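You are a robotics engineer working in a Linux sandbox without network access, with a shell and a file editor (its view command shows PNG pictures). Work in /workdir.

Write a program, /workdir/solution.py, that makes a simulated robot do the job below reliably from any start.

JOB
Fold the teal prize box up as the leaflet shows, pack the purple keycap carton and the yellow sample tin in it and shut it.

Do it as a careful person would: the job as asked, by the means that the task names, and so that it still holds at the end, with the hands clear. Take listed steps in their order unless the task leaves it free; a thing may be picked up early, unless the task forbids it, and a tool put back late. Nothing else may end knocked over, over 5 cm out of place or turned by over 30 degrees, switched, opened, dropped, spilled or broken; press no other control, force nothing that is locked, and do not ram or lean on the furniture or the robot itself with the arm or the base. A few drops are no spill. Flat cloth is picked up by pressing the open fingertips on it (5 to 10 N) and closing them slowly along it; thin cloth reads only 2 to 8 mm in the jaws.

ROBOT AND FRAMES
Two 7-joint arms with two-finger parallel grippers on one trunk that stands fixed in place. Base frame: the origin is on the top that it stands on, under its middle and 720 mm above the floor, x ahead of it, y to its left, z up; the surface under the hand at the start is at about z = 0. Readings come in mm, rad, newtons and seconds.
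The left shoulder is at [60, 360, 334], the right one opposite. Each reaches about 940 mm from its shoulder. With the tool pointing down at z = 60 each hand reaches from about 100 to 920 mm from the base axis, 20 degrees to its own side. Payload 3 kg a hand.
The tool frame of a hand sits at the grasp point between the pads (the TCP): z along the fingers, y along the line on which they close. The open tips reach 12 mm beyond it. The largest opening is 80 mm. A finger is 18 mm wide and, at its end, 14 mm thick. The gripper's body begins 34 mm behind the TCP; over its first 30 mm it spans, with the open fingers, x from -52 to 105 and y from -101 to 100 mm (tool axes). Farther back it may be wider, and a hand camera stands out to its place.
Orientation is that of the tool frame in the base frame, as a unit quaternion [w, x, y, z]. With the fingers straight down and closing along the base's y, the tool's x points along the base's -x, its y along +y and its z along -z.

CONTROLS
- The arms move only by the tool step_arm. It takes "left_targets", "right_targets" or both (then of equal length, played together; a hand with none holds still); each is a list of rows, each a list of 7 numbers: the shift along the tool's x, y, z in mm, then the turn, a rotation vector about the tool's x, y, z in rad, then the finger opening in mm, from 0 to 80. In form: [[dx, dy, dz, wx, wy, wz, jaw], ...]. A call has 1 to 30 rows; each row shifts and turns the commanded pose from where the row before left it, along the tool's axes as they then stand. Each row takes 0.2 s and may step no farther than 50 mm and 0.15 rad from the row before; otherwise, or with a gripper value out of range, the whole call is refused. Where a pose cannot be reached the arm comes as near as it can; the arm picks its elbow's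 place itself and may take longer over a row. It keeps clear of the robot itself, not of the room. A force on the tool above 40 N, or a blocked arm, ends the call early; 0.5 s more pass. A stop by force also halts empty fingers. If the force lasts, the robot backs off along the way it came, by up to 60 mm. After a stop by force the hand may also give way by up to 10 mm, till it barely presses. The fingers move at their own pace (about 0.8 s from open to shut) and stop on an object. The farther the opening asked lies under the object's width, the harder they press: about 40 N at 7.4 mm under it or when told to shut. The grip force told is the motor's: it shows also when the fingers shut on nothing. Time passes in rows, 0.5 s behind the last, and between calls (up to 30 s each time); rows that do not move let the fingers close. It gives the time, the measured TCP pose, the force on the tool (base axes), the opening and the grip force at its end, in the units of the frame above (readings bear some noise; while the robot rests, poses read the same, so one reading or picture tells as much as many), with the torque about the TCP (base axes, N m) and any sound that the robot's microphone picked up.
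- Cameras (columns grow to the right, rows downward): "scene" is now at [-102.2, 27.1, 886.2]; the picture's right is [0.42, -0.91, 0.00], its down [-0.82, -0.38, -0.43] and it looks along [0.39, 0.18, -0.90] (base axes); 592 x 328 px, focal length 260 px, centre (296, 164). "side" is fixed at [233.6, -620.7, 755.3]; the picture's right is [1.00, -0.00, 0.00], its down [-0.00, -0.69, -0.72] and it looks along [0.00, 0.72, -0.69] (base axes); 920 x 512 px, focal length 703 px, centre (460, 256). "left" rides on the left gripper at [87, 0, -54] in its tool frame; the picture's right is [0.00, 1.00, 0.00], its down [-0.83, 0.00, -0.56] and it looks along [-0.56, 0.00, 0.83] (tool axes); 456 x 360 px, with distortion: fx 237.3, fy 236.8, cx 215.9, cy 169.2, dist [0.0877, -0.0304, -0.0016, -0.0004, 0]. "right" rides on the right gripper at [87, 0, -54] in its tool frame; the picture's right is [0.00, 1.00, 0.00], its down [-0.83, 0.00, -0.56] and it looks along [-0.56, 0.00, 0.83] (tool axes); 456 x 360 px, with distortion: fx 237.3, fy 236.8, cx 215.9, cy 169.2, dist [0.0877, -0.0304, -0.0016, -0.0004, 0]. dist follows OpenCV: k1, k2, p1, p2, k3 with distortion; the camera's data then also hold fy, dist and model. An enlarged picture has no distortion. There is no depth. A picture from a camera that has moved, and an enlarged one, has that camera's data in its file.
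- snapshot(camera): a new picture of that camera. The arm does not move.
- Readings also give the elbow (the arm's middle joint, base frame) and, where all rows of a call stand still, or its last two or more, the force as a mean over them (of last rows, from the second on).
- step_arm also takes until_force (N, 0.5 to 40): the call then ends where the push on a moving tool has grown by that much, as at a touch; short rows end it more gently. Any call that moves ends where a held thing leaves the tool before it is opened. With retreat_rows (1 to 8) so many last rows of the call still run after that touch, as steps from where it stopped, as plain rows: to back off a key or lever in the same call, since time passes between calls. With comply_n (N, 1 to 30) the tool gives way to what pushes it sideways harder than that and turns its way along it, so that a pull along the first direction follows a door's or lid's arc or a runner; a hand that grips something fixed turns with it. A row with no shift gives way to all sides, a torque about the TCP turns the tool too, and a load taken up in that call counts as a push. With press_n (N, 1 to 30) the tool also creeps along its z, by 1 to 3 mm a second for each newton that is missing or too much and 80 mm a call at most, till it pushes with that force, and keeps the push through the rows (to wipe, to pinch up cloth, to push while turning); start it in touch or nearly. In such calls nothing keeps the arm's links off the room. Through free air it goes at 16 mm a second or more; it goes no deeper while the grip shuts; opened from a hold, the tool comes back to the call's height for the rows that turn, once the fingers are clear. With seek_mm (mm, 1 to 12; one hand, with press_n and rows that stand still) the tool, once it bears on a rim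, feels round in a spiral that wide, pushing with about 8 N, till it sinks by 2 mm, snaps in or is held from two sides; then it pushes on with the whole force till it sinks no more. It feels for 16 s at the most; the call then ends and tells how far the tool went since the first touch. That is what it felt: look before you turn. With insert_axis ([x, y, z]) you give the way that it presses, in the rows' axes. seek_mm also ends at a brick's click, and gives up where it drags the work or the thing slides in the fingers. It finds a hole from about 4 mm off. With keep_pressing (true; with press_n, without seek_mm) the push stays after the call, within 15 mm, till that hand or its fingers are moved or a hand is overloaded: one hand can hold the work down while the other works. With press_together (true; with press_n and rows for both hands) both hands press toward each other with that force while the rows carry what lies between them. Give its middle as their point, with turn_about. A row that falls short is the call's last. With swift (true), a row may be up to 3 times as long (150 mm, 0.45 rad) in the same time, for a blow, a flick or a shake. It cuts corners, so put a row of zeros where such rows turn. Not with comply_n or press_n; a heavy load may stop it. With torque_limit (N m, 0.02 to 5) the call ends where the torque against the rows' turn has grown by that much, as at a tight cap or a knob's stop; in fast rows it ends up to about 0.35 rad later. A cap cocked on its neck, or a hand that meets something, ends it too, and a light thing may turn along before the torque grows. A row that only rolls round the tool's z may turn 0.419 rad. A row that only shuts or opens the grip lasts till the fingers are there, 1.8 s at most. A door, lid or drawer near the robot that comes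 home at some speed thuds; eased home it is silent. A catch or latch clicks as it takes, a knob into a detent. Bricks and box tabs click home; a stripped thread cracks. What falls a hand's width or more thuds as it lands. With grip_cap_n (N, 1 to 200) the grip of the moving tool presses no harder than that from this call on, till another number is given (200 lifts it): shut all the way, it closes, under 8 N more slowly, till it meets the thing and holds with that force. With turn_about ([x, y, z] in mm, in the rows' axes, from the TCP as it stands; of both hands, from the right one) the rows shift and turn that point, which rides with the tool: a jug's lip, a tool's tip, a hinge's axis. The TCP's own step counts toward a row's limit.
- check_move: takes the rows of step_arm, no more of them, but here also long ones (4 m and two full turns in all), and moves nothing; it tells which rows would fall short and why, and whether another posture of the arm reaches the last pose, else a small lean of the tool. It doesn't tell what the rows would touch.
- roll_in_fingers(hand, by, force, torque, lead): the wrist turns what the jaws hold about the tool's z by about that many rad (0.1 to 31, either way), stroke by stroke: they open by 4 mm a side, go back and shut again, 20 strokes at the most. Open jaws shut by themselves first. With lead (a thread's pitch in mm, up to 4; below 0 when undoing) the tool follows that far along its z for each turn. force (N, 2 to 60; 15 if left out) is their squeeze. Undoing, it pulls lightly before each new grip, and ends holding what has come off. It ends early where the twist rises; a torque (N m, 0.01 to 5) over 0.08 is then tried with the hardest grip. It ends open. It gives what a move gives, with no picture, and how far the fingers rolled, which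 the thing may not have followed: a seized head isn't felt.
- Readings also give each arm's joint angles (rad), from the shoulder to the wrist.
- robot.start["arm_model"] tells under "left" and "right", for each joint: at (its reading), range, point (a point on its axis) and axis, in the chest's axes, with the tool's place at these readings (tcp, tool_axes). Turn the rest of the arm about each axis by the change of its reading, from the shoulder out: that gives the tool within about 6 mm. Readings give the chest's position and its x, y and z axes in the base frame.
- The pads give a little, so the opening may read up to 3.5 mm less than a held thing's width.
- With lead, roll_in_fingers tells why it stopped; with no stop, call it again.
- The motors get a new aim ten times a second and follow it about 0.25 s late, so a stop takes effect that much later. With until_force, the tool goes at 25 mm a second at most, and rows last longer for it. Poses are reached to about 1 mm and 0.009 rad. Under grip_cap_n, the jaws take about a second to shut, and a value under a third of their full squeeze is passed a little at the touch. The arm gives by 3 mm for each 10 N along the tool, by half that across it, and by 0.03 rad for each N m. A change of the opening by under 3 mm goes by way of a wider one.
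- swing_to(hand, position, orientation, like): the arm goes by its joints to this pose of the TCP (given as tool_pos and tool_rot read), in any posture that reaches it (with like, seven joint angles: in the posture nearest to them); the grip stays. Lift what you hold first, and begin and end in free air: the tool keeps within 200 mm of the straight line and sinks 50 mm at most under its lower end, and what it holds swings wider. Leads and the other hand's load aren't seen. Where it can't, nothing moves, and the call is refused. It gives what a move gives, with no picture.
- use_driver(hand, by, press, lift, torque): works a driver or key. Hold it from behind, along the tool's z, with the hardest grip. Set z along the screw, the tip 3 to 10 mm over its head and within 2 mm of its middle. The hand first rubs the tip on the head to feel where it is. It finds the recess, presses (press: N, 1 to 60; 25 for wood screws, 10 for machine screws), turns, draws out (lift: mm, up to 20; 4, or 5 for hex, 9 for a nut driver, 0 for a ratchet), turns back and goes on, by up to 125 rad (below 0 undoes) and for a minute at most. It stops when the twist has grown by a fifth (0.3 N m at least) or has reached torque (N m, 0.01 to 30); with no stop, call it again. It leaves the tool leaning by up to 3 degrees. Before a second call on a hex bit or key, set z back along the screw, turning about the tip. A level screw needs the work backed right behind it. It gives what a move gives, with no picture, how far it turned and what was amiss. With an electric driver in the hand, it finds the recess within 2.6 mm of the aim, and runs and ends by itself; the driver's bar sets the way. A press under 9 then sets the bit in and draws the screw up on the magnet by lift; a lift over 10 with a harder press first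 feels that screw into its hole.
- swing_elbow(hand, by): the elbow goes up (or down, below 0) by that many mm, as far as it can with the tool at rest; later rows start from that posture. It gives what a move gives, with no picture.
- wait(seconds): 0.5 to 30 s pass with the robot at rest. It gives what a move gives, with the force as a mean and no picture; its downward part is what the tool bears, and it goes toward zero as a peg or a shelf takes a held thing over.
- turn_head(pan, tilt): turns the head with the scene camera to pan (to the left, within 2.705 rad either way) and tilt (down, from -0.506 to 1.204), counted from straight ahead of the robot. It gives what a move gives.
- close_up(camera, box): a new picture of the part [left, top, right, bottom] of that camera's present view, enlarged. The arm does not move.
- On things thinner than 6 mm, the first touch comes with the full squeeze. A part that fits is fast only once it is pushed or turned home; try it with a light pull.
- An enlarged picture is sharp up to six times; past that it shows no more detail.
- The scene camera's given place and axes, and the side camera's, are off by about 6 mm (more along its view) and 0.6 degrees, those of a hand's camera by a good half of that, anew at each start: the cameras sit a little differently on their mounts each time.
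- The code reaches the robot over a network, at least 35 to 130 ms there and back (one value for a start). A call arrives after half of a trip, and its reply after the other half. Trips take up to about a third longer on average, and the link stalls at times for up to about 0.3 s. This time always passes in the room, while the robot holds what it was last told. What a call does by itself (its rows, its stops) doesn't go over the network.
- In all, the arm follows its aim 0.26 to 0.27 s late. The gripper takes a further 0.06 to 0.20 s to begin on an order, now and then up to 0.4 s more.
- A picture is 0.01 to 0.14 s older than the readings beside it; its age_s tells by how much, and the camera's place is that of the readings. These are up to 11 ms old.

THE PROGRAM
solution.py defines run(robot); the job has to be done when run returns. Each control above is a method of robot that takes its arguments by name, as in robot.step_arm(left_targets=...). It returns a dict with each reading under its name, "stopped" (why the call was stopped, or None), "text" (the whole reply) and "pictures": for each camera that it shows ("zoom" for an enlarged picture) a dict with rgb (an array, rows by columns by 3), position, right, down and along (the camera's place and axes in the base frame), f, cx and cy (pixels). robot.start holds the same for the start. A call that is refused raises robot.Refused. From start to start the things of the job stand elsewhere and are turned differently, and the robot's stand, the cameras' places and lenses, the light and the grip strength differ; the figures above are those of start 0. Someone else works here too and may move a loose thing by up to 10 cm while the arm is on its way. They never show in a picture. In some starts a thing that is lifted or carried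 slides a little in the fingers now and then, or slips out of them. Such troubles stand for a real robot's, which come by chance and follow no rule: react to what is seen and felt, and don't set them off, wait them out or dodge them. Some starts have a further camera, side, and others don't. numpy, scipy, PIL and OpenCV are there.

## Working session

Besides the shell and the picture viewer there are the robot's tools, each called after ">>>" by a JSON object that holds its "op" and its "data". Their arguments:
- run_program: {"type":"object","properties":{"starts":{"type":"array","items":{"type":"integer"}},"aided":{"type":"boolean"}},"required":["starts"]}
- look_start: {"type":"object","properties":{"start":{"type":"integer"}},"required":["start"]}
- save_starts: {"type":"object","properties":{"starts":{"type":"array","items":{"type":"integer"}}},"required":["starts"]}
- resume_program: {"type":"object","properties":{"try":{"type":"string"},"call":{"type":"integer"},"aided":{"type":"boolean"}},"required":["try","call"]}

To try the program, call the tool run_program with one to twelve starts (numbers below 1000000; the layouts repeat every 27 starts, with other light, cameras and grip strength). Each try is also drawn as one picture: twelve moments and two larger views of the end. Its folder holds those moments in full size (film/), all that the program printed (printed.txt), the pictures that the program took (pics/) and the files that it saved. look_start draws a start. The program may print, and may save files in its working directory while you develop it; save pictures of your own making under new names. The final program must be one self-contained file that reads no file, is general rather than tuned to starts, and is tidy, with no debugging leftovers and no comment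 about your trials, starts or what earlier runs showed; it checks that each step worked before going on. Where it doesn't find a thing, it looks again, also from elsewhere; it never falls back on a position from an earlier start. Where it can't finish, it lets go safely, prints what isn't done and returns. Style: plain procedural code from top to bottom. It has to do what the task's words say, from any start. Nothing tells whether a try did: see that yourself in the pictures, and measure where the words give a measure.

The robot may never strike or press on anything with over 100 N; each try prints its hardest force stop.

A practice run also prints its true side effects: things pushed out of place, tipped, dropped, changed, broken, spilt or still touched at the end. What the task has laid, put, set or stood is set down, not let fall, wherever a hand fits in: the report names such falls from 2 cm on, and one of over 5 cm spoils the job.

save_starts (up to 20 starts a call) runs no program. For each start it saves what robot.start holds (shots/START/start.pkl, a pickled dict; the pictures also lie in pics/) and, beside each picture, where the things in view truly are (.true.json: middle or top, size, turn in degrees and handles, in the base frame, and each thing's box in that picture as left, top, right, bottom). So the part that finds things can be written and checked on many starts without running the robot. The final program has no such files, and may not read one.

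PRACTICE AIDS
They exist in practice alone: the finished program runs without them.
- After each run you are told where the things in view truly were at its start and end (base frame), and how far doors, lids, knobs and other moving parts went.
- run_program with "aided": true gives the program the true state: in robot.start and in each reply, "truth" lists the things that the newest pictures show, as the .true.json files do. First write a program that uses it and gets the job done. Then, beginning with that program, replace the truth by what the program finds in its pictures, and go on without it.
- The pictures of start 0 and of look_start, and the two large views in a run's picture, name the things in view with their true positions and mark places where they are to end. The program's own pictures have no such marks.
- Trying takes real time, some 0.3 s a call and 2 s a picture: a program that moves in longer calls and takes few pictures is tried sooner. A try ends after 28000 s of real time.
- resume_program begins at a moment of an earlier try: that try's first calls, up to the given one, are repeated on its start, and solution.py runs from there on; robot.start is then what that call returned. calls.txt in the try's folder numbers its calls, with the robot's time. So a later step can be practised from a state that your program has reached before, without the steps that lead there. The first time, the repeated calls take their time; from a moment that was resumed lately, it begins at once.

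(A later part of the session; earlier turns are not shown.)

```bash
cd /workdir && cat src/a_kin.py src/b_box.py src/c_move.py
```

```text
import re

import cv2
import numpy as np
from scipy import ndimage, sparse
from scipy.sparse import csgraph
from scipy.spatial.transform import Rotation

# Lengths are in mm. Folding angles and leans are in degrees, all other angles in radians.

UP = np.array([0., 0., 1.])
HANDS = ('left', 'right')
OTHER = {'left': 'right', 'right': 'left'}
state = {'random': np.random.default_rng(0)}


class Trouble(Exception):
    """A step did not work."""


def turned(axis, degrees):
    return Rotation.from_rotvec(np.radians(degrees) * np.asarray(axis, float)).as_matrix()


def wrapped(angle):
    return (angle + np.pi) % (2 * np.pi) - np.pi


# ---------------------------------------------------------------- the arms

MIRROR = {'right': np.array([1., 1., 1.]), 'left': np.array([1., -1., 1.])}
SHOULDER = np.array([60., -360., 334.])
LOW = np.array([-2.862, -1.728, -2.862, 0.105, -2.862, -0.576, -3.648])
HIGH = np.array([2.862, 1.728, 2.862, 3.037, 2.862, 3.124, 2.077])
LINKS = np.array([[0, 0, 0], [0, 0, 0], [82.5, 0, 316], [-82.5, 0, 384], [0, 0, 0], [-88, 0, 107], [0, 0, 100.]])
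BALLS = [np.array(link, float) for link in (
    [(0, -70, 0, 62), (0, -15, 0, 62)],
    [(0, 70, 0, 62), (0, 0, 105, 60), (0, 0, 170, 60)],
    [(0, 0, 230, 60), (40, 25, 280, 56), (82, 55, 316, 56)],
    [(0, -55, 0, 56), (-45, -20, 50, 58), (-82, 0, 105, 58)],
    [(0, 0, -220, 57), (0, 35, -165, 48), (0, 70, -110, 40), (0, 82, -58, 40), (0, 80, 0, 50), (0, 30, 0, 50)],
    [(0, -8, 0, 48), (-45, 0, 0, 48), (-86, 0, -36, 47), (-88, 0, 20, 47)],
    [(0, 0, -38, 48), (0, 0, 5, 46), (0, -72, 38, 35), (0, -28, 38, 35), (0, 28, 38, 35), (0, 72, 38, 35),
     (86, 0, 40, 25), (55, 0, 12, 24), (-35, 0, 38, 23), (0, -20, 82, 20), (0, 20, 82, 20), (0, 0, 100, 14)])]
RADII = np.concatenate([link[:, 3] for link in BALLS])
FIRST_FREE, FIRST_WRIST, FIRST_HAND = 5, 15, 21
WIDE = RADII + 7 * (np.arange(len(RADII)) <= FIRST_HAND)
TIP = 12.2
PAD = np.array([8.6, 14.5])
BODY = np.array([[[-24, -101, -100], [24, 101, -34]], [[-52, -20, -80], [-24, 20, -44]],
                 [[75, -24, -90], [105, 24, -45]], [[24, -20, -110], [75, 20, -70]]], float)


def spin(R, angle, about_z):
    c, s = np.cos(angle)[..., None], np.sin(angle)[..., None]
    x, y, z = R[..., 0], R[..., 1], R[..., 2]
    axes = [c * x + s * y, c * y - s * x, z] if about_z else [c * x - s * z, y, c * z + s * x]
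    return np.stack(np.broadcast_arrays(*axes), -1)


def chain(hand, q):
    """Tool position, tool axes, covering balls and Jacobian at joint angles q."""
    m = MIRROR[hand]
    R = np.broadcast_to(np.eye(3), q.shape[:-1] + (3, 3))
    p = np.broadcast_to(SHOULDER, q.shape[:-1] + (3,))
    pivots, axes, balls = [], [], []
    for i in range(7):
        pivots.append(p)
        axes.append(R[..., 1 if i % 2 else 2])
        R = spin(R, q[..., i], i % 2 == 0)
        balls.append(p[..., None, :] + BALLS[i][:, :3] @ R.swapaxes(-1, -2))
        p = p + R @ LINKS[i]
    axes = np.stack(axes, -2) * m
    lever = (p[..., None, :] - np.stack(pivots, -2)) * m / 1000
    jacobian = np.concatenate([np.cross(axes, lever), axes], -1).swapaxes(-1, -2) * m[1]
    return p * m, R * m * m[:, None], np.concatenate(balls, -2) * m, jacobian


def posture(hand, p, R, twist):
    """Joint angles for a tool pose; twist swings the forearm out of the plane through the shoulder."""
    m = MIRROR[hand]
    R = R * m * m[:, None]
    d = p * m - 207 * R[..., 2] - SHOULDER
    q7 = np.arctan2((d * R[..., 1]).sum(-1), -(d * R[..., 0]).sum(-1)) + twist
    q7 = wrapped(q7 + np.pi / 4) - np.pi / 4
    R6 = spin(R, -q7, True)
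    w = np.einsum('...i,...ij->...j', d + 88 * R6[..., 0], R6)
    bend = ((w * w).sum(-1) - 326.59 ** 2 - 392.76 ** 2) / (2 * 326.59 * 392.76)
    q4 = 0.467 + np.arccos(np.clip(bend, -1, 1))
    wx = 82.5 * np.cos(q4) - 316 * np.sin(q4) - 82.5
    wz = 82.5 * np.sin(q4) + 316 * np.cos(q4) + 384
    q5 = np.arcsin(np.clip(-w[..., 1] / wx, -1, 1))
    q6 = (np.arctan2(np.cos(q5) * wx, wz) - np.arctan2(w[..., 0], w[..., 2]) + 2) % (2 * np.pi) - 2
    R3 = spin(spin(spin(R6, -q6, False), -q5, True), -q4, False)
    both = [np.stack([np.arctan2(s * R3[..., 1, 2], s * R3[..., 0, 2]), s * np.arccos(np.clip(R3[..., 2, 2], -1, 1)),
                      np.arctan2(s * R3[..., 2, 1], -s * R3[..., 2, 0]), q4, q5, q6, q7], -1) for s in (1, -1)]
    wound = [np.abs(q[..., [0, 2]]).max(-1) for q in both]
    q = np.where((wound[0] <= wound[1])[..., None], *both)
    return np.where(((np.abs(bend) < 0.97) & (np.abs(q5) < 1.4))[..., None], q, 9.)


def slack(q):
    """How far the joints are from their ends, as a rough distance at the tool."""
    return 250 * np.minimum(q - LOW, HIGH - q).min(-1)


def follow(hand, q, p, R):
    """Joint angles that the arm takes when it steps from q to a nearby tool pose."""
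    for _ in range(3):
        p0, R0, _, jacobian = chain(hand, q)
        E = R @ R0.swapaxes(-1, -2)
        turn = np.stack([E[..., 2, 1] - E[..., 1, 2], E[..., 0, 2] - E[..., 2, 0], E[..., 1, 0] - E[..., 0, 1]], -1) / 2
        error = np.concatenate([(p - p0) / 1000, turn], -1)[..., None]
        back = jacobian.swapaxes(-1, -2)
        q = q + (back @ np.linalg.solve(jacobian @ back + 1e-4 * np.eye(6), error))[..., 0]
    return q


def tool(camera_side, lean=(0, 0, 0)):
    """Fingers down, camera toward camera_side, wrist leaning toward lean by its length in degrees."""
    x = np.asarray(camera_side, float)
    return turned(np.cross(UP, lean), 1) @ np.column_stack([x, np.cross(-UP, x), -UP])


def tip_at(point, R, jaw=0., toward=None):
    """Tool position that puts the fingertips' lowest part at point, with their middle or their leading edge."""
    corners = np.array([[x * PAD[0], y * (PAD[1] + jaw / 2), TIP] for x in (-1, 1) for y in (-1, 1)]) @ R.T
    offset = np.append(corners.mean(0)[:2], corners[:, 2].min())
    if toward is not None:
        offset = offset + toward * ((corners - offset) @ toward).max()
    return point - offset


# ---------------------------------------------------------------- the box
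# Box axes: u across, v toward the lid, from the middle of the floor. A pose is x, y and the direction of u.

def whole(half):
    return half + [(-u, v) for u, v in half[::-1]]


def panel(parent, outward, crease, outline):
    outline = np.array([(u, v, 0.) for u, v in outline])
    outward = np.array([*outward, 0.])
    rim = [np.linspace(a, b, int(np.linalg.norm(b - a) / 14) + 2)[:-1] for a, b in zip(outline, np.roll(outline, -1, 0))]
    along = np.cross(outward, UP)
    middle = ((outline @ along).max() + (outline @ along).min()) / 2
    return {'parent': parent, 'out': outward, 'axis': along, 'hinge': outward * crease + along * middle + 1.5 * UP,
            'reach': (outline @ outward).max() - crease, 'outline': outline + 1.5 * UP,
            'rim': np.concatenate(rim) + 1.5 * UP}


PANELS = {
    'floor': panel(None, (0, 1), 0, whole([(89.5, -76.5), (89.5, 76.5)])),
    'front wall': panel('floor', (0, -1), 76.5, whole([(89, -129.5), (89, -76.5)])),
    'wall top': panel('front wall', (0, -1), 129.5, whole([(86, -136.3), (86, -129.5)])),
    'inner wall': panel('wall top', (0, -1), 136.3, whole([(83, -185), (86, -136.3)])),
    'back wall': panel('floor', (0, 1), 76.5, whole([(89, 76.5), (89, 129.6)])),
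    'lid': panel('back wall', (0, 1), 129.6, whole([(85, 129.6), (85, 272.7)])),
    'lid flap': panel('lid', (0, 1), 272.7, whole([(80, 272.7), (68, 316)]))}
for sign, word in ((1, 'right'), (-1, 'left')):
    PANELS[word + ' side'] = panel('floor', (sign, 0), 89.5, [
        (sign * u, v) for u, v in ((89.5, -73), (142.5, -73), (142.5, 73), (89.5, 73))])
    PANELS[word + ' lid wing'] = panel('lid', (sign, 0), 85, [
        (sign * u, v) for u, v in ((85, 135), (100, 143), (117, 161), (128.5, 185), (128.5, 247), (85, 264))])
    for end, place in ((-1, ' front ear'), (1, ' back ear')):
        PANELS[word + place] = panel(word + ' side', (0, end), 73, [
            (sign * u, end * v) for u, v in ((92, 73), (139.5, 73), (139.5, 112), (130, 131.5), (92, 131.5))])


def panel_frames(bends):
    """For each panel, the turn and shift that take it from the flat sheet to its place under these folding angles."""
    frames = {'floor': (np.eye(3), np.zeros(3))}
    for name, part in PANELS.items():
        if part['parent']:
            R, t = frames[part['parent']]
            F = turned(part['axis'], bends.get(name, 0.))
            frames[name] = R @ F, t + R @ (part['hinge'] - F @ part['hinge'])
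    return frames


def rim_points(bends, without=()):
    return np.concatenate([PANELS[name]['rim'] @ R.T + t for name, (R, t) in panel_frames(bends).items()
                           if name not in without])


def pose_axes(pose):
    pose = np.asarray(pose)
    return spin(np.broadcast_to(np.eye(3), pose.shape[:-1] + (3, 3)), pose[..., 2], True)


def placed(pose, points):
    """Points in box axes, put into the base frame for one pose or for many."""
    pose = np.asarray(pose)
    moved = np.reshape(points, (-1, 3)) @ pose_axes(pose).swapaxes(-1, -2) + (pose * [1, 1, 0])[..., None, :]
    return moved.reshape(pose.shape[:-1] + np.shape(points))


def on_box(p, R):
    """A tool pose in box axes, put into the base frame."""
    return placed(state['pose'], p), pose_axes(state['pose']) @ R


# ---------------------------------------------------------------- moving

def note(reply):
    state['reply'] = reply
    return reply


def reading(hand, name):
    return np.array(state['reply'][hand + '_' + name], float)


def tool_pose(hand):
    return reading(hand, 'tool_pos'), Rotation.from_quat(np.roll(reading(hand, 'tool_rot'), -1)).as_matrix()


def aim(hand):
    return state['aim'][hand]


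def stepped(poses, step, turn):
    """Fill in a list of tool poses so that no step is longer than given."""
    path = [poses[0]]
    for (p0, R0), (p1, R1) in zip(poses, poses[1:]):
        twist = Rotation.from_matrix(R0.T @ R1).as_rotvec()
        count = int(max(np.linalg.norm(p1 - p0) / step, np.linalg.norm(twist) / turn) + 0.999) or 1
        path += [(p0 + (p1 - p0) * k, R0 @ Rotation.from_rotvec(twist * k).as_matrix())
                 for k in np.arange(1, count + 1) / count]
    return path


def move(hand, way, jaw=None, step=40., turn=0.13, **manner):
    """Move through positions or poses (position, axes). Returns True if a touch ended the move; fails on other stops."""
    poses = [aim(hand)]
    for goal in way:
        poses.append(goal if isinstance(goal, tuple) else (goal, poses[-1][1]))
    path = stepped(poses, step, turn)
    if jaw is not None:
        state['jaw'][hand] = float(jaw)
    while len(path) > 1:
        part = path[:31]
        rows = [[*(R0.T @ (p1 - p0)).tolist(), *Rotation.from_matrix(R0.T @ R1).as_rotvec().tolist(), state['jaw'][hand]]
                for (p0, R0), (p1, R1) in zip(part, part[1:])]
        reply = note(state['robot'].step_arm(**{hand + '_targets': rows}, **manner))
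        why = str(reply['stopped'] or '')
        row = int((re.findall(r'row (\d+)', why) or [len(rows)])[0])
        seen = state['aim'][hand] = tool_pose(hand)
        if 'left the tool' in why:
            path = stepped([seen] + (path[row + 1:] or path[-1:]), step, turn)
        elif 'until_force' in manner and 'line' in why:
            (p0, R), (p1, _) = part[row - 1:row + 1]
            line = (p1 - p0) / max(np.linalg.norm(p1 - p0), 1e-6)
            state['aim'][hand] = p0 + line * ((seen[0] - p0) @ line), R
            trace_move(hand, aim(hand)[0], reply)  #D
            return True
        elif why or 'out of reach' in reply['text']:
            trace_move(hand, seen[0], reply)  #D
            raise Trouble('the %s hand was stopped or fell short' % hand)
        else:
            p, R = part[-1]
            state['aim'][hand] = np.append(p[:2], seen[0][2]) if 'press_n' in manner else p, R
            path = path[30:]
        trace_move(hand, aim(hand)[0], reply)  #D
    return False


def stay(hand, rows, **manner):
    move(hand, [aim(hand)[0]] * rows, **manner)


def settle(hand):
    """In free air the hand is where it was told to be; take that up again if the count has drifted."""
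    p, R = tool_pose(hand)
    if np.linalg.norm(p - aim(hand)[0]) > 1.6:
        state['aim'][hand] = p, aim(hand)[1]


def lower(hand, p, R, jaw=None):
    """Come down onto a pose from above, slowing down toward the end."""
    move(hand, [(p + 32 * UP, R), p + 20 * UP], jaw)
    settle(hand)
    move(hand, [p + 10 * UP, p + 3 * UP, p])


def rise(hand, height=None):
    """Lift the hand straight up. The first step is long enough to take any pressure off at once."""
    p = aim(hand)[0]
    top = np.append(p[:2], max(HOVER if height is None else height, p[2] + 30))
    move(hand, [p + 25 * UP, top])
    settle(hand)
    if aim(hand)[0][2] < top[2] - 4:
        move(hand, [top])


def swing(hand, q):
    """Go to a posture by the joints. Returns False if the robot refuses."""
    robot = state['robot']
    p, R = chain(hand, q)[:2]
    try:
        reply = note(robot.swing_to(hand=hand, position=p.tolist(), like=q.tolist(),
                                    orientation=np.roll(Rotation.from_matrix(R).as_quat(), 1).tolist()))
    except robot.Refused as why:  #D
        log('  REFUSED swing', hand, q.round(2).tolist(), joints(OTHER[hand]).tolist(), why)  #D
        return False  #D
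    except robot.Refused:
        return False
    state['aim'][hand] = p, R
    trace_swing(hand, q, reply)  #D
    if reply['stopped'] or np.linalg.norm(tool_pose(hand)[0] - p) > 6:
        state['aim'][hand] = tool_pose(hand)
        raise Trouble('the %s arm did not get to its place' % hand)
    return True
```

```bash
cd /workdir && cat src/d_plan.py src/d2_see.py
```

```text
# ---------------------------------------------------------------- planning

CELL = 10.
CORNER = np.array([-400., -900., 0.])
SHAPE = (135, 181, 75)
CELLS = CORNER + CELL * np.stack(np.meshgrid(*map(np.arange, SHAPE[:2]), 0, indexing='ij'), -1)[:, :, 0]
GRID = [np.arange(40., 561, 20), np.arange(-440., 501, 20), np.radians(np.arange(-180., 180, 10))]
POSES = np.stack(np.meshgrid(*GRID, indexing='ij'), -1)
HOVER = 105.
TWISTS = np.array([0., 0.35, -0.35, 0.7, -0.7, 1.05, -1.05])
ROOMY = 22.
HOME = np.array([-0.55, -0.3, 0., 2.2, 0., 1.25, -0.5])


def lookup(field, points):
    index = (points - CORNER)[..., :field.ndim] / CELL
    return ndimage.map_coordinates(field, np.moveaxis(index, -1, 0), order=1, mode='nearest')


def least_over_grid(field, points):
    """For each pose of the grid, the least value of a map under these points of the box."""
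    fine = ndimage.zoom(field, [(2 * n - 1) / n for n in field.shape], order=1)
    rows, columns = (np.round((GRID[i] - CORNER[i]) * 2 / CELL).astype(int) for i in (0, 1))
    least = np.empty(POSES.shape[:3])
    for i, yaw in enumerate(GRID[2]):
        shift = np.round(placed([0, 0, yaw], points) * 2 / CELL).astype(int)
        least[..., i] = fine[np.clip(rows[:, None, None] + shift[:, 0], 0, fine.shape[0] - 1),
                             np.clip(columns[:, None] + shift[:, 1], 0, fine.shape[1] - 1)].min(-1)
    return least


def map_room(heights, table):
    """Turn a map of the things' heights and of the table top into distances, with the robot's stand added."""
    z = CELL * np.arange(SHAPE[2])
    x, y = CELLS[..., 0, None], CELLS[..., 1, None]
    pole = np.hypot(x + 0.2 * np.maximum(z - 130, 0), y) < np.where(z <= 130, 44, 28)
    feet = np.hypot(x - np.clip(x, -20, 60), np.abs(y) - 360)
    shoulders = np.sqrt((x - SHOULDER[0]) ** 2 + (np.abs(y) + SHOULDER[1]) ** 2 + (z - SHOULDER[2]) ** 2) < 100
    solid = ((z < heights[..., None]) & (heights[..., None] > 0)) | pole | shoulders | (feet < np.where(z < 180, 105, 78)) & (z < 280)
    state['space'] = (CELL * ndimage.distance_transform_edt(~solid) - CELL / 2).astype('f4')
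    state['stand'] = signed_distance(((np.hypot(x, y) < 56) | (feet < 78))[..., 0])
    state['ground'] = signed_distance(heights > 0)
    state['table'] = -signed_distance(table)


def signed_distance(inside):
    return CELL * np.where(inside, 0.5 - ndimage.distance_transform_edt(inside), ndimage.distance_transform_edt(~inside) - 0.5)


def ball_gap(a, b, ra=WIDE, rb=WIDE):
    """Smallest gap between two sets of balls."""
    square = (a * a).sum(-1)[..., :, None] + (b * b).sum(-1)[..., None, :] - 2 * a @ b.swapaxes(-1, -2)
    return (np.sqrt(np.maximum(square, 0)) - ra[:, None] - rb).min((-1, -2))


def freedom(hand, q):
    """The room that an arm has toward its joints' ends, the things around and itself, and its balls."""
    balls = chain(hand, q)[2]
    around = (lookup(state['space'], balls[..., FIRST_FREE:, :]) - RADII[FIRST_FREE:]).min(-1)
    above = (balls[..., FIRST_FREE:FIRST_WRIST + 6, 2] - RADII[FIRST_FREE:FIRST_WRIST + 6]).min(-1) - 55
    own = ball_gap(balls[..., :FIRST_FREE, :], balls[..., FIRST_WRIST:, :], RADII[:FIRST_FREE], RADII[FIRST_WRIST:])
    return np.min([slack(q), around, above, own], 0), balls


def body_gap(p, R, points, jaw=None):
    """Gap between the gripper's body and points or the table, in the same axes. With jaw, the fingers count for points that stand up."""
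    local = (points - p) @ R
    outside = np.maximum(BODY[:, 0] - local[:, None], local[:, None] - BODY[:, 1]).max(-1).min()
    if jaw is not None:
        beside = np.abs(local[points[:, 2] > 12] - [0, 0, -11]) - [PAD[0] + 3, jaw / 2 + PAD[1] + 3, 23]
        outside = min(outside, beside.max(-1).min(initial=99))
    return min(outside, p[2] + np.minimum(BODY[:, 0] * R[2], BODY[:, 1] * R[2]).sum(-1).min())


def ways(hand, options, poses, keep):
    """For each box pose, the best few postures in which an arm can go through the key poses of one of the options."""
    p = placed(poses, np.array([[key[0] for key in option['keys']] for option in options]))
    R = pose_axes(poses)[:, None, None] @ np.array([[key[1] for key in option['keys']] for option in options])
    hand_balls = p[..., None, :] + (BALLS[6][:, :3] - LINKS[6]) @ R.swapaxes(-1, -2)
    near = (lookup(state['space'], hand_balls) - BALLS[6][:, 3]).min((-1, -2))
    on_table = lookup(state['table'], placed(poses, np.array([option['spot'] for option in options])))
    which, choice = np.nonzero((near > 0) & (on_table > 25))
    q = posture(hand, p[which, choice][:, None], R[which, choice][:, None], TWISTS[:, None])
    fair = (slack(q).min(-1) > 8) & (np.abs(np.diff(q[..., [4, 5, 6]], axis=-2)).max((-1, -2), initial=0) < 1.2)
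    pair, twist = np.nonzero(fair & (np.cumsum(fair, 1) <= (7 if len(poses) == 1 else 3)))
    q, which, choice = q[pair, twist], which[pair], choice[pair]
    for k in range(1, q.shape[1] if len(poses) == 1 else 0):
        goal = p[which, choice, k], R[which, choice, k]
        halfway = follow(hand, q[:, k - 1], (p[which, choice, k - 1] + goal[0]) / 2, goal[1])
        q[:, k] = follow(hand, halfway, *goal)
    room, balls = freedom(hand, q)
    room = room.min(-1)
    liking = np.array([option.get('cost', 0.) for option in options])[choice] + 3 * np.abs(TWISTS[twist])
    order = np.lexsort((liking - np.minimum(room, ROOMY), which))
    best = {}
    for i in order[room[order] > 0]:
        if len(best.setdefault(which[i], [])) < keep:
            best[which[i]].append(i)
    return {n: {'room': room[i], 'cost': liking[i], 'q': q[i], 'balls': balls[i], 'choice': choice[i]} for n, i in best.items()}


def assignments(step, poses):
    """For each box pose, the best way to share a step between the arms: a score and each role's hand, option and posture."""
    results = [(-99., None)] * len(poses)
    keep = 80 if len(poses) == 1 else 16
    for worker in step.get('hands', HANDS):
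        working = ways(worker, step['worker'], poses, keep // 2)
        open_poses = sorted(working)
        if not open_poses:
            continue
        if 'holder' not in step:
            for n, work in working.items():
                room = np.minimum(work['room'], ball_gap(work['balls'], chain(OTHER[worker], HOME)[2]).min(-1))
                score = np.where(room > 7, np.minimum(room, ROOMY) - 0.5 * work['cost'], -99)
                w = score.argmax()
                if score[w] > results[n][0]:
                    results[n] = score[w], {'worker': dict(step['worker'][work['choice'][w]], hand=worker, q=work['q'][w])}
            continue
        holding = ways(OTHER[worker], step['holder'], poses[open_poses], keep)
        for i, held in holding.items():
            n = open_poses[i]
            work = working[n]
            a, b = held['balls'][:, None], work['balls'][None]
            gaps = np.minimum(ball_gap(a[:, :, -1:], b).min(-1), ball_gap(a[:, :, 0], b[:, :, 0]))
            room = np.minimum(np.minimum(held['room'][:, None], work['room']), gaps)
            score = np.where(room > 7, np.minimum(room, ROOMY) - 0.5 * (held['cost'][:, None] + work['cost']), -99)
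            h, w = np.unravel_index(score.argmax(), score.shape)
            if score[h, w] > results[n][0]:
                results[n] = score[h, w], {
                    'holder': dict(step['holder'][held['choice'][h]], hand=OTHER[worker], q=held['q'][h]),
                    'worker': dict(step['worker'][work['choice'][w]], hand=worker, q=work['q'][w])}
    return results


def joints(hand):
    return reading(hand, 'joint angles')


def find_route(hand, start, goal, other):
    """Postures that take an arm from start to goal, clear of the things, the box and the other arm's posture; or None."""
    other = chain(OTHER[hand], other)[2]
    if ball_gap(chain(hand, goal)[2], other) < 6:
        return None
    box = rim_points(state['bends'])
    box = placed(state['pose'], box[box[:, 2] > 70][::2])
    random = state['random']

    def spare_along(routes):
        q = routes[:, :-1, None] + np.linspace(0, 1, 56 // (routes.shape[1] - 1))[:, None] * np.diff(routes, axis=1)[:, :, None]
        q = q.reshape(len(routes), -1, 7)
        room, balls = freedom(hand, q)
        room = np.min([room, ball_gap(balls, other), (balls[..., 2] - RADII).min(-1) - 62], 0)
        if len(box):
            room = np.minimum(room, ball_gap(balls, box, RADII, np.full(len(box), 8.)))
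        done = np.cumsum(np.abs(np.diff(q, axis=1, prepend=q[:, :1])).max(-1), 1)
        wanted = np.minimum(np.minimum(room[:, :1] - 3 + 60 * done, room[:, -1:] - 3 + 60 * (done[:, -1:] - done)), 25)
        return room - wanted, done[:, -1]

    routes = np.linspace(start, goal, 5)[None]
    for attempt in range(14):
        spare, length = spare_along(routes)
        if spare.min(1).max() > -attempt:
            route = routes[np.where(spare.min(1) > -attempt, length, np.inf).argmin()]
            for kept in ([0, 4], [0, 1, 4], [0, 3, 4], [0, 2, 4], [0, 1, 3, 4], [0, 1, 2, 4], [0, 2, 3, 4]):
                if spare_along(route[None, kept])[0].min() > -attempt:
                    return route[kept]
            return route
        best = routes[np.argsort(length * (3 - np.minimum(spare, 0).mean(1)) - spare.min(1) / 4)[:5]]
        varied = best[random.integers(len(best), size=40)]
        varied[:, 1:4] += random.normal(size=(40, 3, 7)) * random.choice([0, 0.05, 0.15, 0.3], (40, 3, 1))
        lifted = [follow(hand, np.tile(q, (30, 1)), chain(hand, q)[0] + UP * random.uniform(0, 150, (30, 1)), chain(hand, q)[1])
                  for q in (start, goal)]
        pull = random.uniform(0, 1, (30, 1)) * min(attempt, 1)
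        middle = (1 - pull) * (lifted[0] + lifted[1]) / 2 + pull * HOME + random.normal(0, 0.1 * min(attempt, 6), (30, 7))
        fresh = np.stack([np.tile(start, (30, 1)), lifted[0], middle, lifted[1], np.tile(goal, (30, 1))], 1)
        routes = np.concatenate([best, varied, fresh])
    return None


def travel(goals):
    """Take the arms by their joints to these postures, one after the other; by way of their rest posture if need be."""
    for attempt in range(4):
        now = {hand: joints(hand) for hand in HANDS}
        moves = [(hand, q) for hand, q in goals.items() if np.abs(q - now[hand]).max() > 0.02][::(-1) ** attempt]
        orders = [moves, moves[::-1]][:len(moves) or 1] + [[(hand, HOME)] + order for hand in HANDS for order in (moves, moves[::-1])
                                                           if order and order[0][0] != hand and np.abs(now[hand] - HOME).max() > 0.2]
        for order in orders:
            postures, routes = dict(now), []
            for hand, q in order:
                route = find_route(hand, postures[hand], q, postures[OTHER[hand]])
                if route is None:
                    break
                postures[hand] = q
                routes.append((hand, route))
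            else:
                break
        else:
            break
        if all(swing(hand, q) for hand, route in routes for q0, q1 in zip(route, route[1:])
               for q in np.linspace(q0, q1, int(np.abs(q1 - q0).max() / 1.4) + 2)[1:]):
            return
    raise Trouble('the arms have no free way')


def park():
    travel({hand: HOME for hand in sorted(HANDS, key=lambda hand: np.abs(joints(hand) - HOME)[:2].sum())})


# ---------------------------------------------------------------- pictures

CAMERAS = ('scene', 'left', 'right')
MOUNT_DOUBT = np.array([[4., 4., 6., 0.007, 0.007, 0.007], [2.3, 2.3, 3.5, 0.004, 0.004, 0.004], [2.3, 2.3, 3.5, 0.004, 0.004, 0.004]])
STAND = np.array([(x, side * 360, z, r) for side in (1, -1) for x, z, r in (
    (-25, 0, 112), (55, 0, 100), (30, 70, 92), (60, 140, 82), (60, 210, 82), (60, 270, 90), (60, 334, 100))] + [
    (min(5, 26 - 0.2 * z), 0, z, 54 if z < 160 else 30 - z / 100) for z in range(0, 740, 20)], float)


def robot_balls(camera):
    """Balls that cover what a camera may see of the robot."""
    balls = [STAND]
    for hand in HANDS:
        p, R, centres, _ = chain(hand, joints(hand))
        balls.append(np.column_stack([centres, RADII + 12])[:FIRST_WRIST if hand == camera else None])
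        half = reading(hand, 'opening') / 2
        fingers = np.array([(0, side * y, z, r) for side in (1, -1) for y, z, r in (
            (half + 7, 4, 15), (half + 8, -7, 16), (half + 13, -19, 19), (half + 18, -32, 23), (20, -58, 36), (65, -58, 36))])
        balls.append(np.column_stack([p + fingers[:, :3] @ R.T, fingers[:, 3]]))
    return np.concatenate(balls)


def view_of(camera, reply):
    """A picture without distortion, with its camera's data and a mask of where nothing is in the way."""
    shot = next(iter(reply['pictures'].values()))
    focal, centre = np.array([shot['f'], shot.get('fy', shot['f'])]), np.array([shot['cx'], shot['cy']])
    image = np.dstack([shot['rgb'], np.ones(shot['rgb'].shape[:2])]).astype('f4')
    if 'dist' in shot:
        image = cv2.undistort(image, np.array([[focal[0], 0, centre[0]], [0, focal[1], centre[1]], [0, 0, 1]]), np.array(shot['dist']))
    view = {'camera': CAMERAS.index(camera), 'origin': np.array(shot['position']), 'focal': focal, 'centre': centre - 0.5,
            'axes': np.column_stack([shot[name] for name in ('right', 'down', 'along')]), 'rgb': image[..., :3],
            'clear': ndimage.binary_erosion(image[..., 3] > 0.99, iterations=2)}
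    pixels = np.stack(np.meshgrid(np.arange(1.5, image.shape[1], 4), np.arange(1.5, image.shape[0], 4)), -1)
    rays = np.dstack([(pixels - centre) / focal, np.ones(pixels.shape[:2])]) @ view['axes'].T
    view['rays'] = rays / np.linalg.norm(rays, axis=-1, keepdims=True)
    balls = robot_balls(camera) - np.append(view['origin'], 0)
    reach = np.sqrt(np.maximum((balls[:, :3] ** 2).sum(1) - balls[:, 3] ** 2, 1))
    hide(view, (view['rays'] @ (balls[:, :3] / reach[:, None]).T).max(-1) > 1)
    hide_tall_things(view)
    return add_colours(view)


def hide(view, rays):
    view['clear'] &= ~np.kron(rays, np.ones((4, 4), bool))


def hide_tall_things(view):
    levels = np.arange(5, min(view['origin'][2], 275), 15)
    steps = (levels - view['origin'][2])[:, None, None, None] / np.minimum(view['rays'][..., 2:], -0.01)
    under = lookup(ndimage.maximum_filter(state['heights'], 3), view['origin'] + steps * view['rays'])
    hide(view, (under > np.maximum(levels, 35)[:, None, None]).any(0))


def add_colours(view):
    """Maps that are above zero where the picture shows a colour."""
    rgb = view['rgb'] / state['whites'][view['camera']]
    r, g, b = np.moveaxis(rgb, -1, 0)
    bright = rgb.max(-1) + 12
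    view['teal'] = (np.minimum(g, b) - r) / bright - 0.23
    view['pale'] = view['teal'] + 0.14
    view['purple'] = np.minimum(b - g - 0.2 * bright, r - g - 0.06 * bright) / bright
    view['yellow'] = np.minimum(g - b - 0.42 * bright, g - 0.66 * r) / bright
    view['vivid'] = np.minimum(np.ptp(rgb, axis=-1) / bright - 0.36, bright / 100 - 0.4)
    view['plain'] = np.minimum(0.05 - np.ptp(cv2.blur(rgb, (5, 5)), axis=-1) / bright, bright / 100 - 0.7)
    return view


def project(view, points, mounts=None):
    """Pixels of points, and the size of a pixel at each. The camera's mount is allowed for."""
    mount = (state['mounts'] if mounts is None else mounts)[view['camera']]
    local = (points - view['origin']) @ (view['axes'] @ Rotation.from_rotvec(mount[3:]).as_matrix()) - mount[:3]
    depth = np.maximum(local[..., 2:], 1)
    return view['centre'] + view['focal'] * local[..., :2] / depth, depth[..., 0] / view['focal'][0]


def at_pixels(image, pixels):
    column, row = (np.clip(pixels[..., i] + 0.5, 0, image.shape[1 - i] - 1).astype(int) for i in (0, 1))
    return image[row, column]


def votes(views, colour, points):
    """For each view and point: 1 where it shows the colour, -1 where it shows something else, 0 where it shows nothing."""
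    return np.array([at_pixels(np.where(view[colour] > 0, 1, -1).astype('i1') * view['clear'], project(view, points)[0])
                     for view in views])


def poses_around(pose, reach, step, swing, turn):
    shifts, turns = np.arange(-reach, reach + step / 2, step), np.radians(np.arange(-swing, swing + turn / 2, turn))
    return pose + np.stack(np.meshgrid(shifts, shifts, turns), -1).reshape(-1, 3)


def best_match(views, colour, points, weights, poses):
    """The pose at which points with a positive weight show a colour and the others do not, and how well they do so."""
    scores = np.concatenate([votes(views, colour, placed(part, points)).sum(0) @ weights
                             for part in np.array_split(poses, len(poses) // 2000 + 1)])
    best = scores >= scores.max() - 1e-6
    pose = poses[best][np.argmin(pose_distance(poses[best], poses[best].mean(0)))]
    seen = votes(views, colour, placed(pose, points))
    return pose, scores.max() / max((np.abs(seen) @ np.abs(weights)).sum(), np.abs(weights).sum() / 2)


# ---------------------------------------------------------------- seeing the box

RIM = np.concatenate([(part['rim'] + np.roll(part['rim'], -1, 0)) / 2 for part in PANELS.values()])
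RIM_WAY = np.concatenate([np.roll(part['rim'], -1, 0) - part['rim'] for part in PANELS.values()]) / 14
RIM_PANEL = np.concatenate([[name] * len(part['rim']) for name, part in PANELS.items()])


def folded(points, pose, bends):
    """Points of the flat sheet, one for each point of its rim, put where they are on the folded box."""
    moved = np.empty_like(points)
    for name, (R, t) in panel_frames(bends).items():
        moved[..., RIM_PANEL == name, :] = points[..., RIM_PANEL == name, :] @ R.T + t
    return placed(pose, moved)


def silhouette(view, pose, bends):
    mask = np.zeros(view['clear'].shape, 'u1')
    for name, (R, t) in panel_frames(bends).items():
        rim = PANELS[name]['rim']
        pixels, size = project(view, placed(pose, np.vstack([rim - 1.5 * UP, rim + 1.5 * UP]) @ R.T + t))
        pixels = pixels[size > 0.1]
        if len(pixels):
            cv2.fillConvexPoly(mask, cv2.convexHull(np.round(pixels * 16).astype('i4')), 1, shift=4)
    return mask > 0


def find_edges(view, pose, bends, reach):
    """For the rim points on the box's outline in a view: which they are, the way outward, and where along it the teal ends."""
    (pixels, ahead, face), (size, _, _) = project(view, folded(np.stack([RIM, RIM + RIM_WAY, RIM + 1.5 * UP]), pose, bends))
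    outward = (ahead - pixels) @ [[0, 1], [-1, 0]]
    outward /= np.linalg.norm(outward, axis=1, keepdims=True) + 1e-9
    mask = silhouette(view, pose, bends)
    probe = outward * np.maximum(2.2, 3 / size)[:, None]
    outward *= np.where(at_pixels(mask, pixels + probe), -1, 1)[:, None]
    chosen = np.nonzero(np.all([at_pixels(view['clear'], pixels + outward * (gap / size)[:, None]) for gap in (-4, 0, 4)] + [
        ~at_pixels(mask, pixels + outward * np.maximum(2.2, gap / size)[:, None]) for gap in (3, 6, 9)] + [size > 0.1], 0))[0]
    pixels, outward, size = pixels[chosen], outward[chosen], size[chosen]
    thickness = np.abs(((face[chosen] - pixels) * outward).sum(1))
    gaps = np.linspace(-reach, reach, 61)
    line = pixels[:, None] + outward[:, None] * (thickness[:, None] + gaps / size[:, None])[..., None]
    teal = ndimage.map_coordinates(view['teal'], [line[..., 1], line[..., 0]], order=1)
    ends = (teal[:, :-1] > 0) & (teal[:, 1:] <= 0) & at_pixels(view['clear'], line)[:, 1:]
    gap = np.where(ends, gaps[:-1] + (gaps[1] - gaps[0]) * teal[:, :-1] / np.maximum(teal[:, :-1] - teal[:, 1:], 1e-6), 99)
    gap = np.take_along_axis(gap, np.abs(gap).argmin(1)[:, None], 1)[:, 0]
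    return {'chosen': chosen, 'outward': outward * size[:, None], 'gap': gap, 'noise': 2 + 1.2 * size}


def fit_box(views, pose, bends, doubt, calibrate=False):
    """Fit the box's pose and folding angles, and the cameras' mounts if asked, to the box's outline in these views.

    Returns them with the share of the outline that was found where it should be, and the length of that outline.
    """
    names = [name for name in bends if bends[name]]
    first = np.concatenate([pose, [bends[name] for name in names], state['mounts'].ravel()])
    doubts = np.concatenate([[doubt, doubt, doubt / 150], [3.] * len(names), MOUNT_DOUBT.ravel() if calibrate else []])

    def unpacked(values):
        return values[:3], dict(bends, **dict(zip(names, values[3:]))), values[-18:].reshape(3, 6)

    def outline(values, edges):
        pose, bends, mounts = unpacked(values)
        points = folded(RIM, pose, bends)
        return np.concatenate([(project(view, points[edge['chosen']], mounts)[0] * edge['outward']).sum(1)
                               for view, edge in zip(views, edges)])

    values = first.copy()
    for reach in (30, 24, 16, 10, 7, 6, 6):
        edges = [find_edges(view, *unpacked(values)[:2], reach) for view in views]
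        gap, noise = (np.concatenate([edge[key] for edge in edges]) for key in ('gap', 'noise'))
        weight = (gap < 99) / noise ** 2 / (1 + (4 * gap / reach) ** 2)
        now = outline(values, edges)
        slopes = np.array([outline(values + step, edges) - now for step in np.eye(len(doubts), len(first)) * doubts[:, None] / 100]) * 100
        drift = (values - first)[:len(doubts)] / doubts
        values[:len(doubts)] += doubts * np.linalg.solve(slopes * weight @ slopes.T + np.eye(len(doubts)), slopes @ (weight * gap) - drift)
        state['mounts'] = unpacked(values)[2].copy()
    state['edges'] = edges  #D
    return *unpacked(values)[:2], (np.abs(gap) < 4).sum() / max(len(gap), 1), 14 * len(gap)


def search_box(views, bends, poses):
    """The pose among these, or near one of them, that puts most of the box where the views show teal."""
    points = np.concatenate([(0.8 * part['rim'][::3] + 0.2 * part['rim'].mean(0)) @ R.T + t
                             for part, (R, t) in zip(PANELS.values(), panel_frames(bends).values())])
    pose = best_match(views, 'teal', points, np.ones(len(points)), poses)[0]
    return best_match(views, 'teal', points, np.ones(len(points)), poses_around(pose, 20, 5, 9, 3))[0]


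def best_bend(views, pose, bends, name):
    """The folding angle of a panel that suits the views best; of equally good ones, the nearest to the expected one."""
    angles = np.append(np.arange(0., 121, 4), bends.get(name, 0.))
    scores = -6 * np.abs(angles - angles[-1])
    for view in views:
        worth = np.where(view['teal'] > 0, 1, -1) * view['clear'] * project(view, placed(pose, PANELS[name]['hinge']))[1] ** 2
        scores += [worth[silhouette(view, pose, {**bends, name: angle})].sum() for angle in angles]
    return angles[scores.argmax()]


def balance_whites(views):
    """Take the grey of the table in front of the robot as each camera's white."""
    ground = CELLS[50:85, 65:115].reshape(-1, 3)
    for camera in range(3):
        colours = [at_pixels(view['rgb'], pixels)[at_pixels(view['clear'] & (view['vivid'] < -0.18), pixels)]
                   for view in views if view['camera'] == camera for pixels in project(view, ground)[:1]]
        white = np.median(np.concatenate([np.ones((1, 3)), *colours]), 0)
        state['whites'][camera] = white / white.mean()
    for view in views:
        add_colours(view)
```

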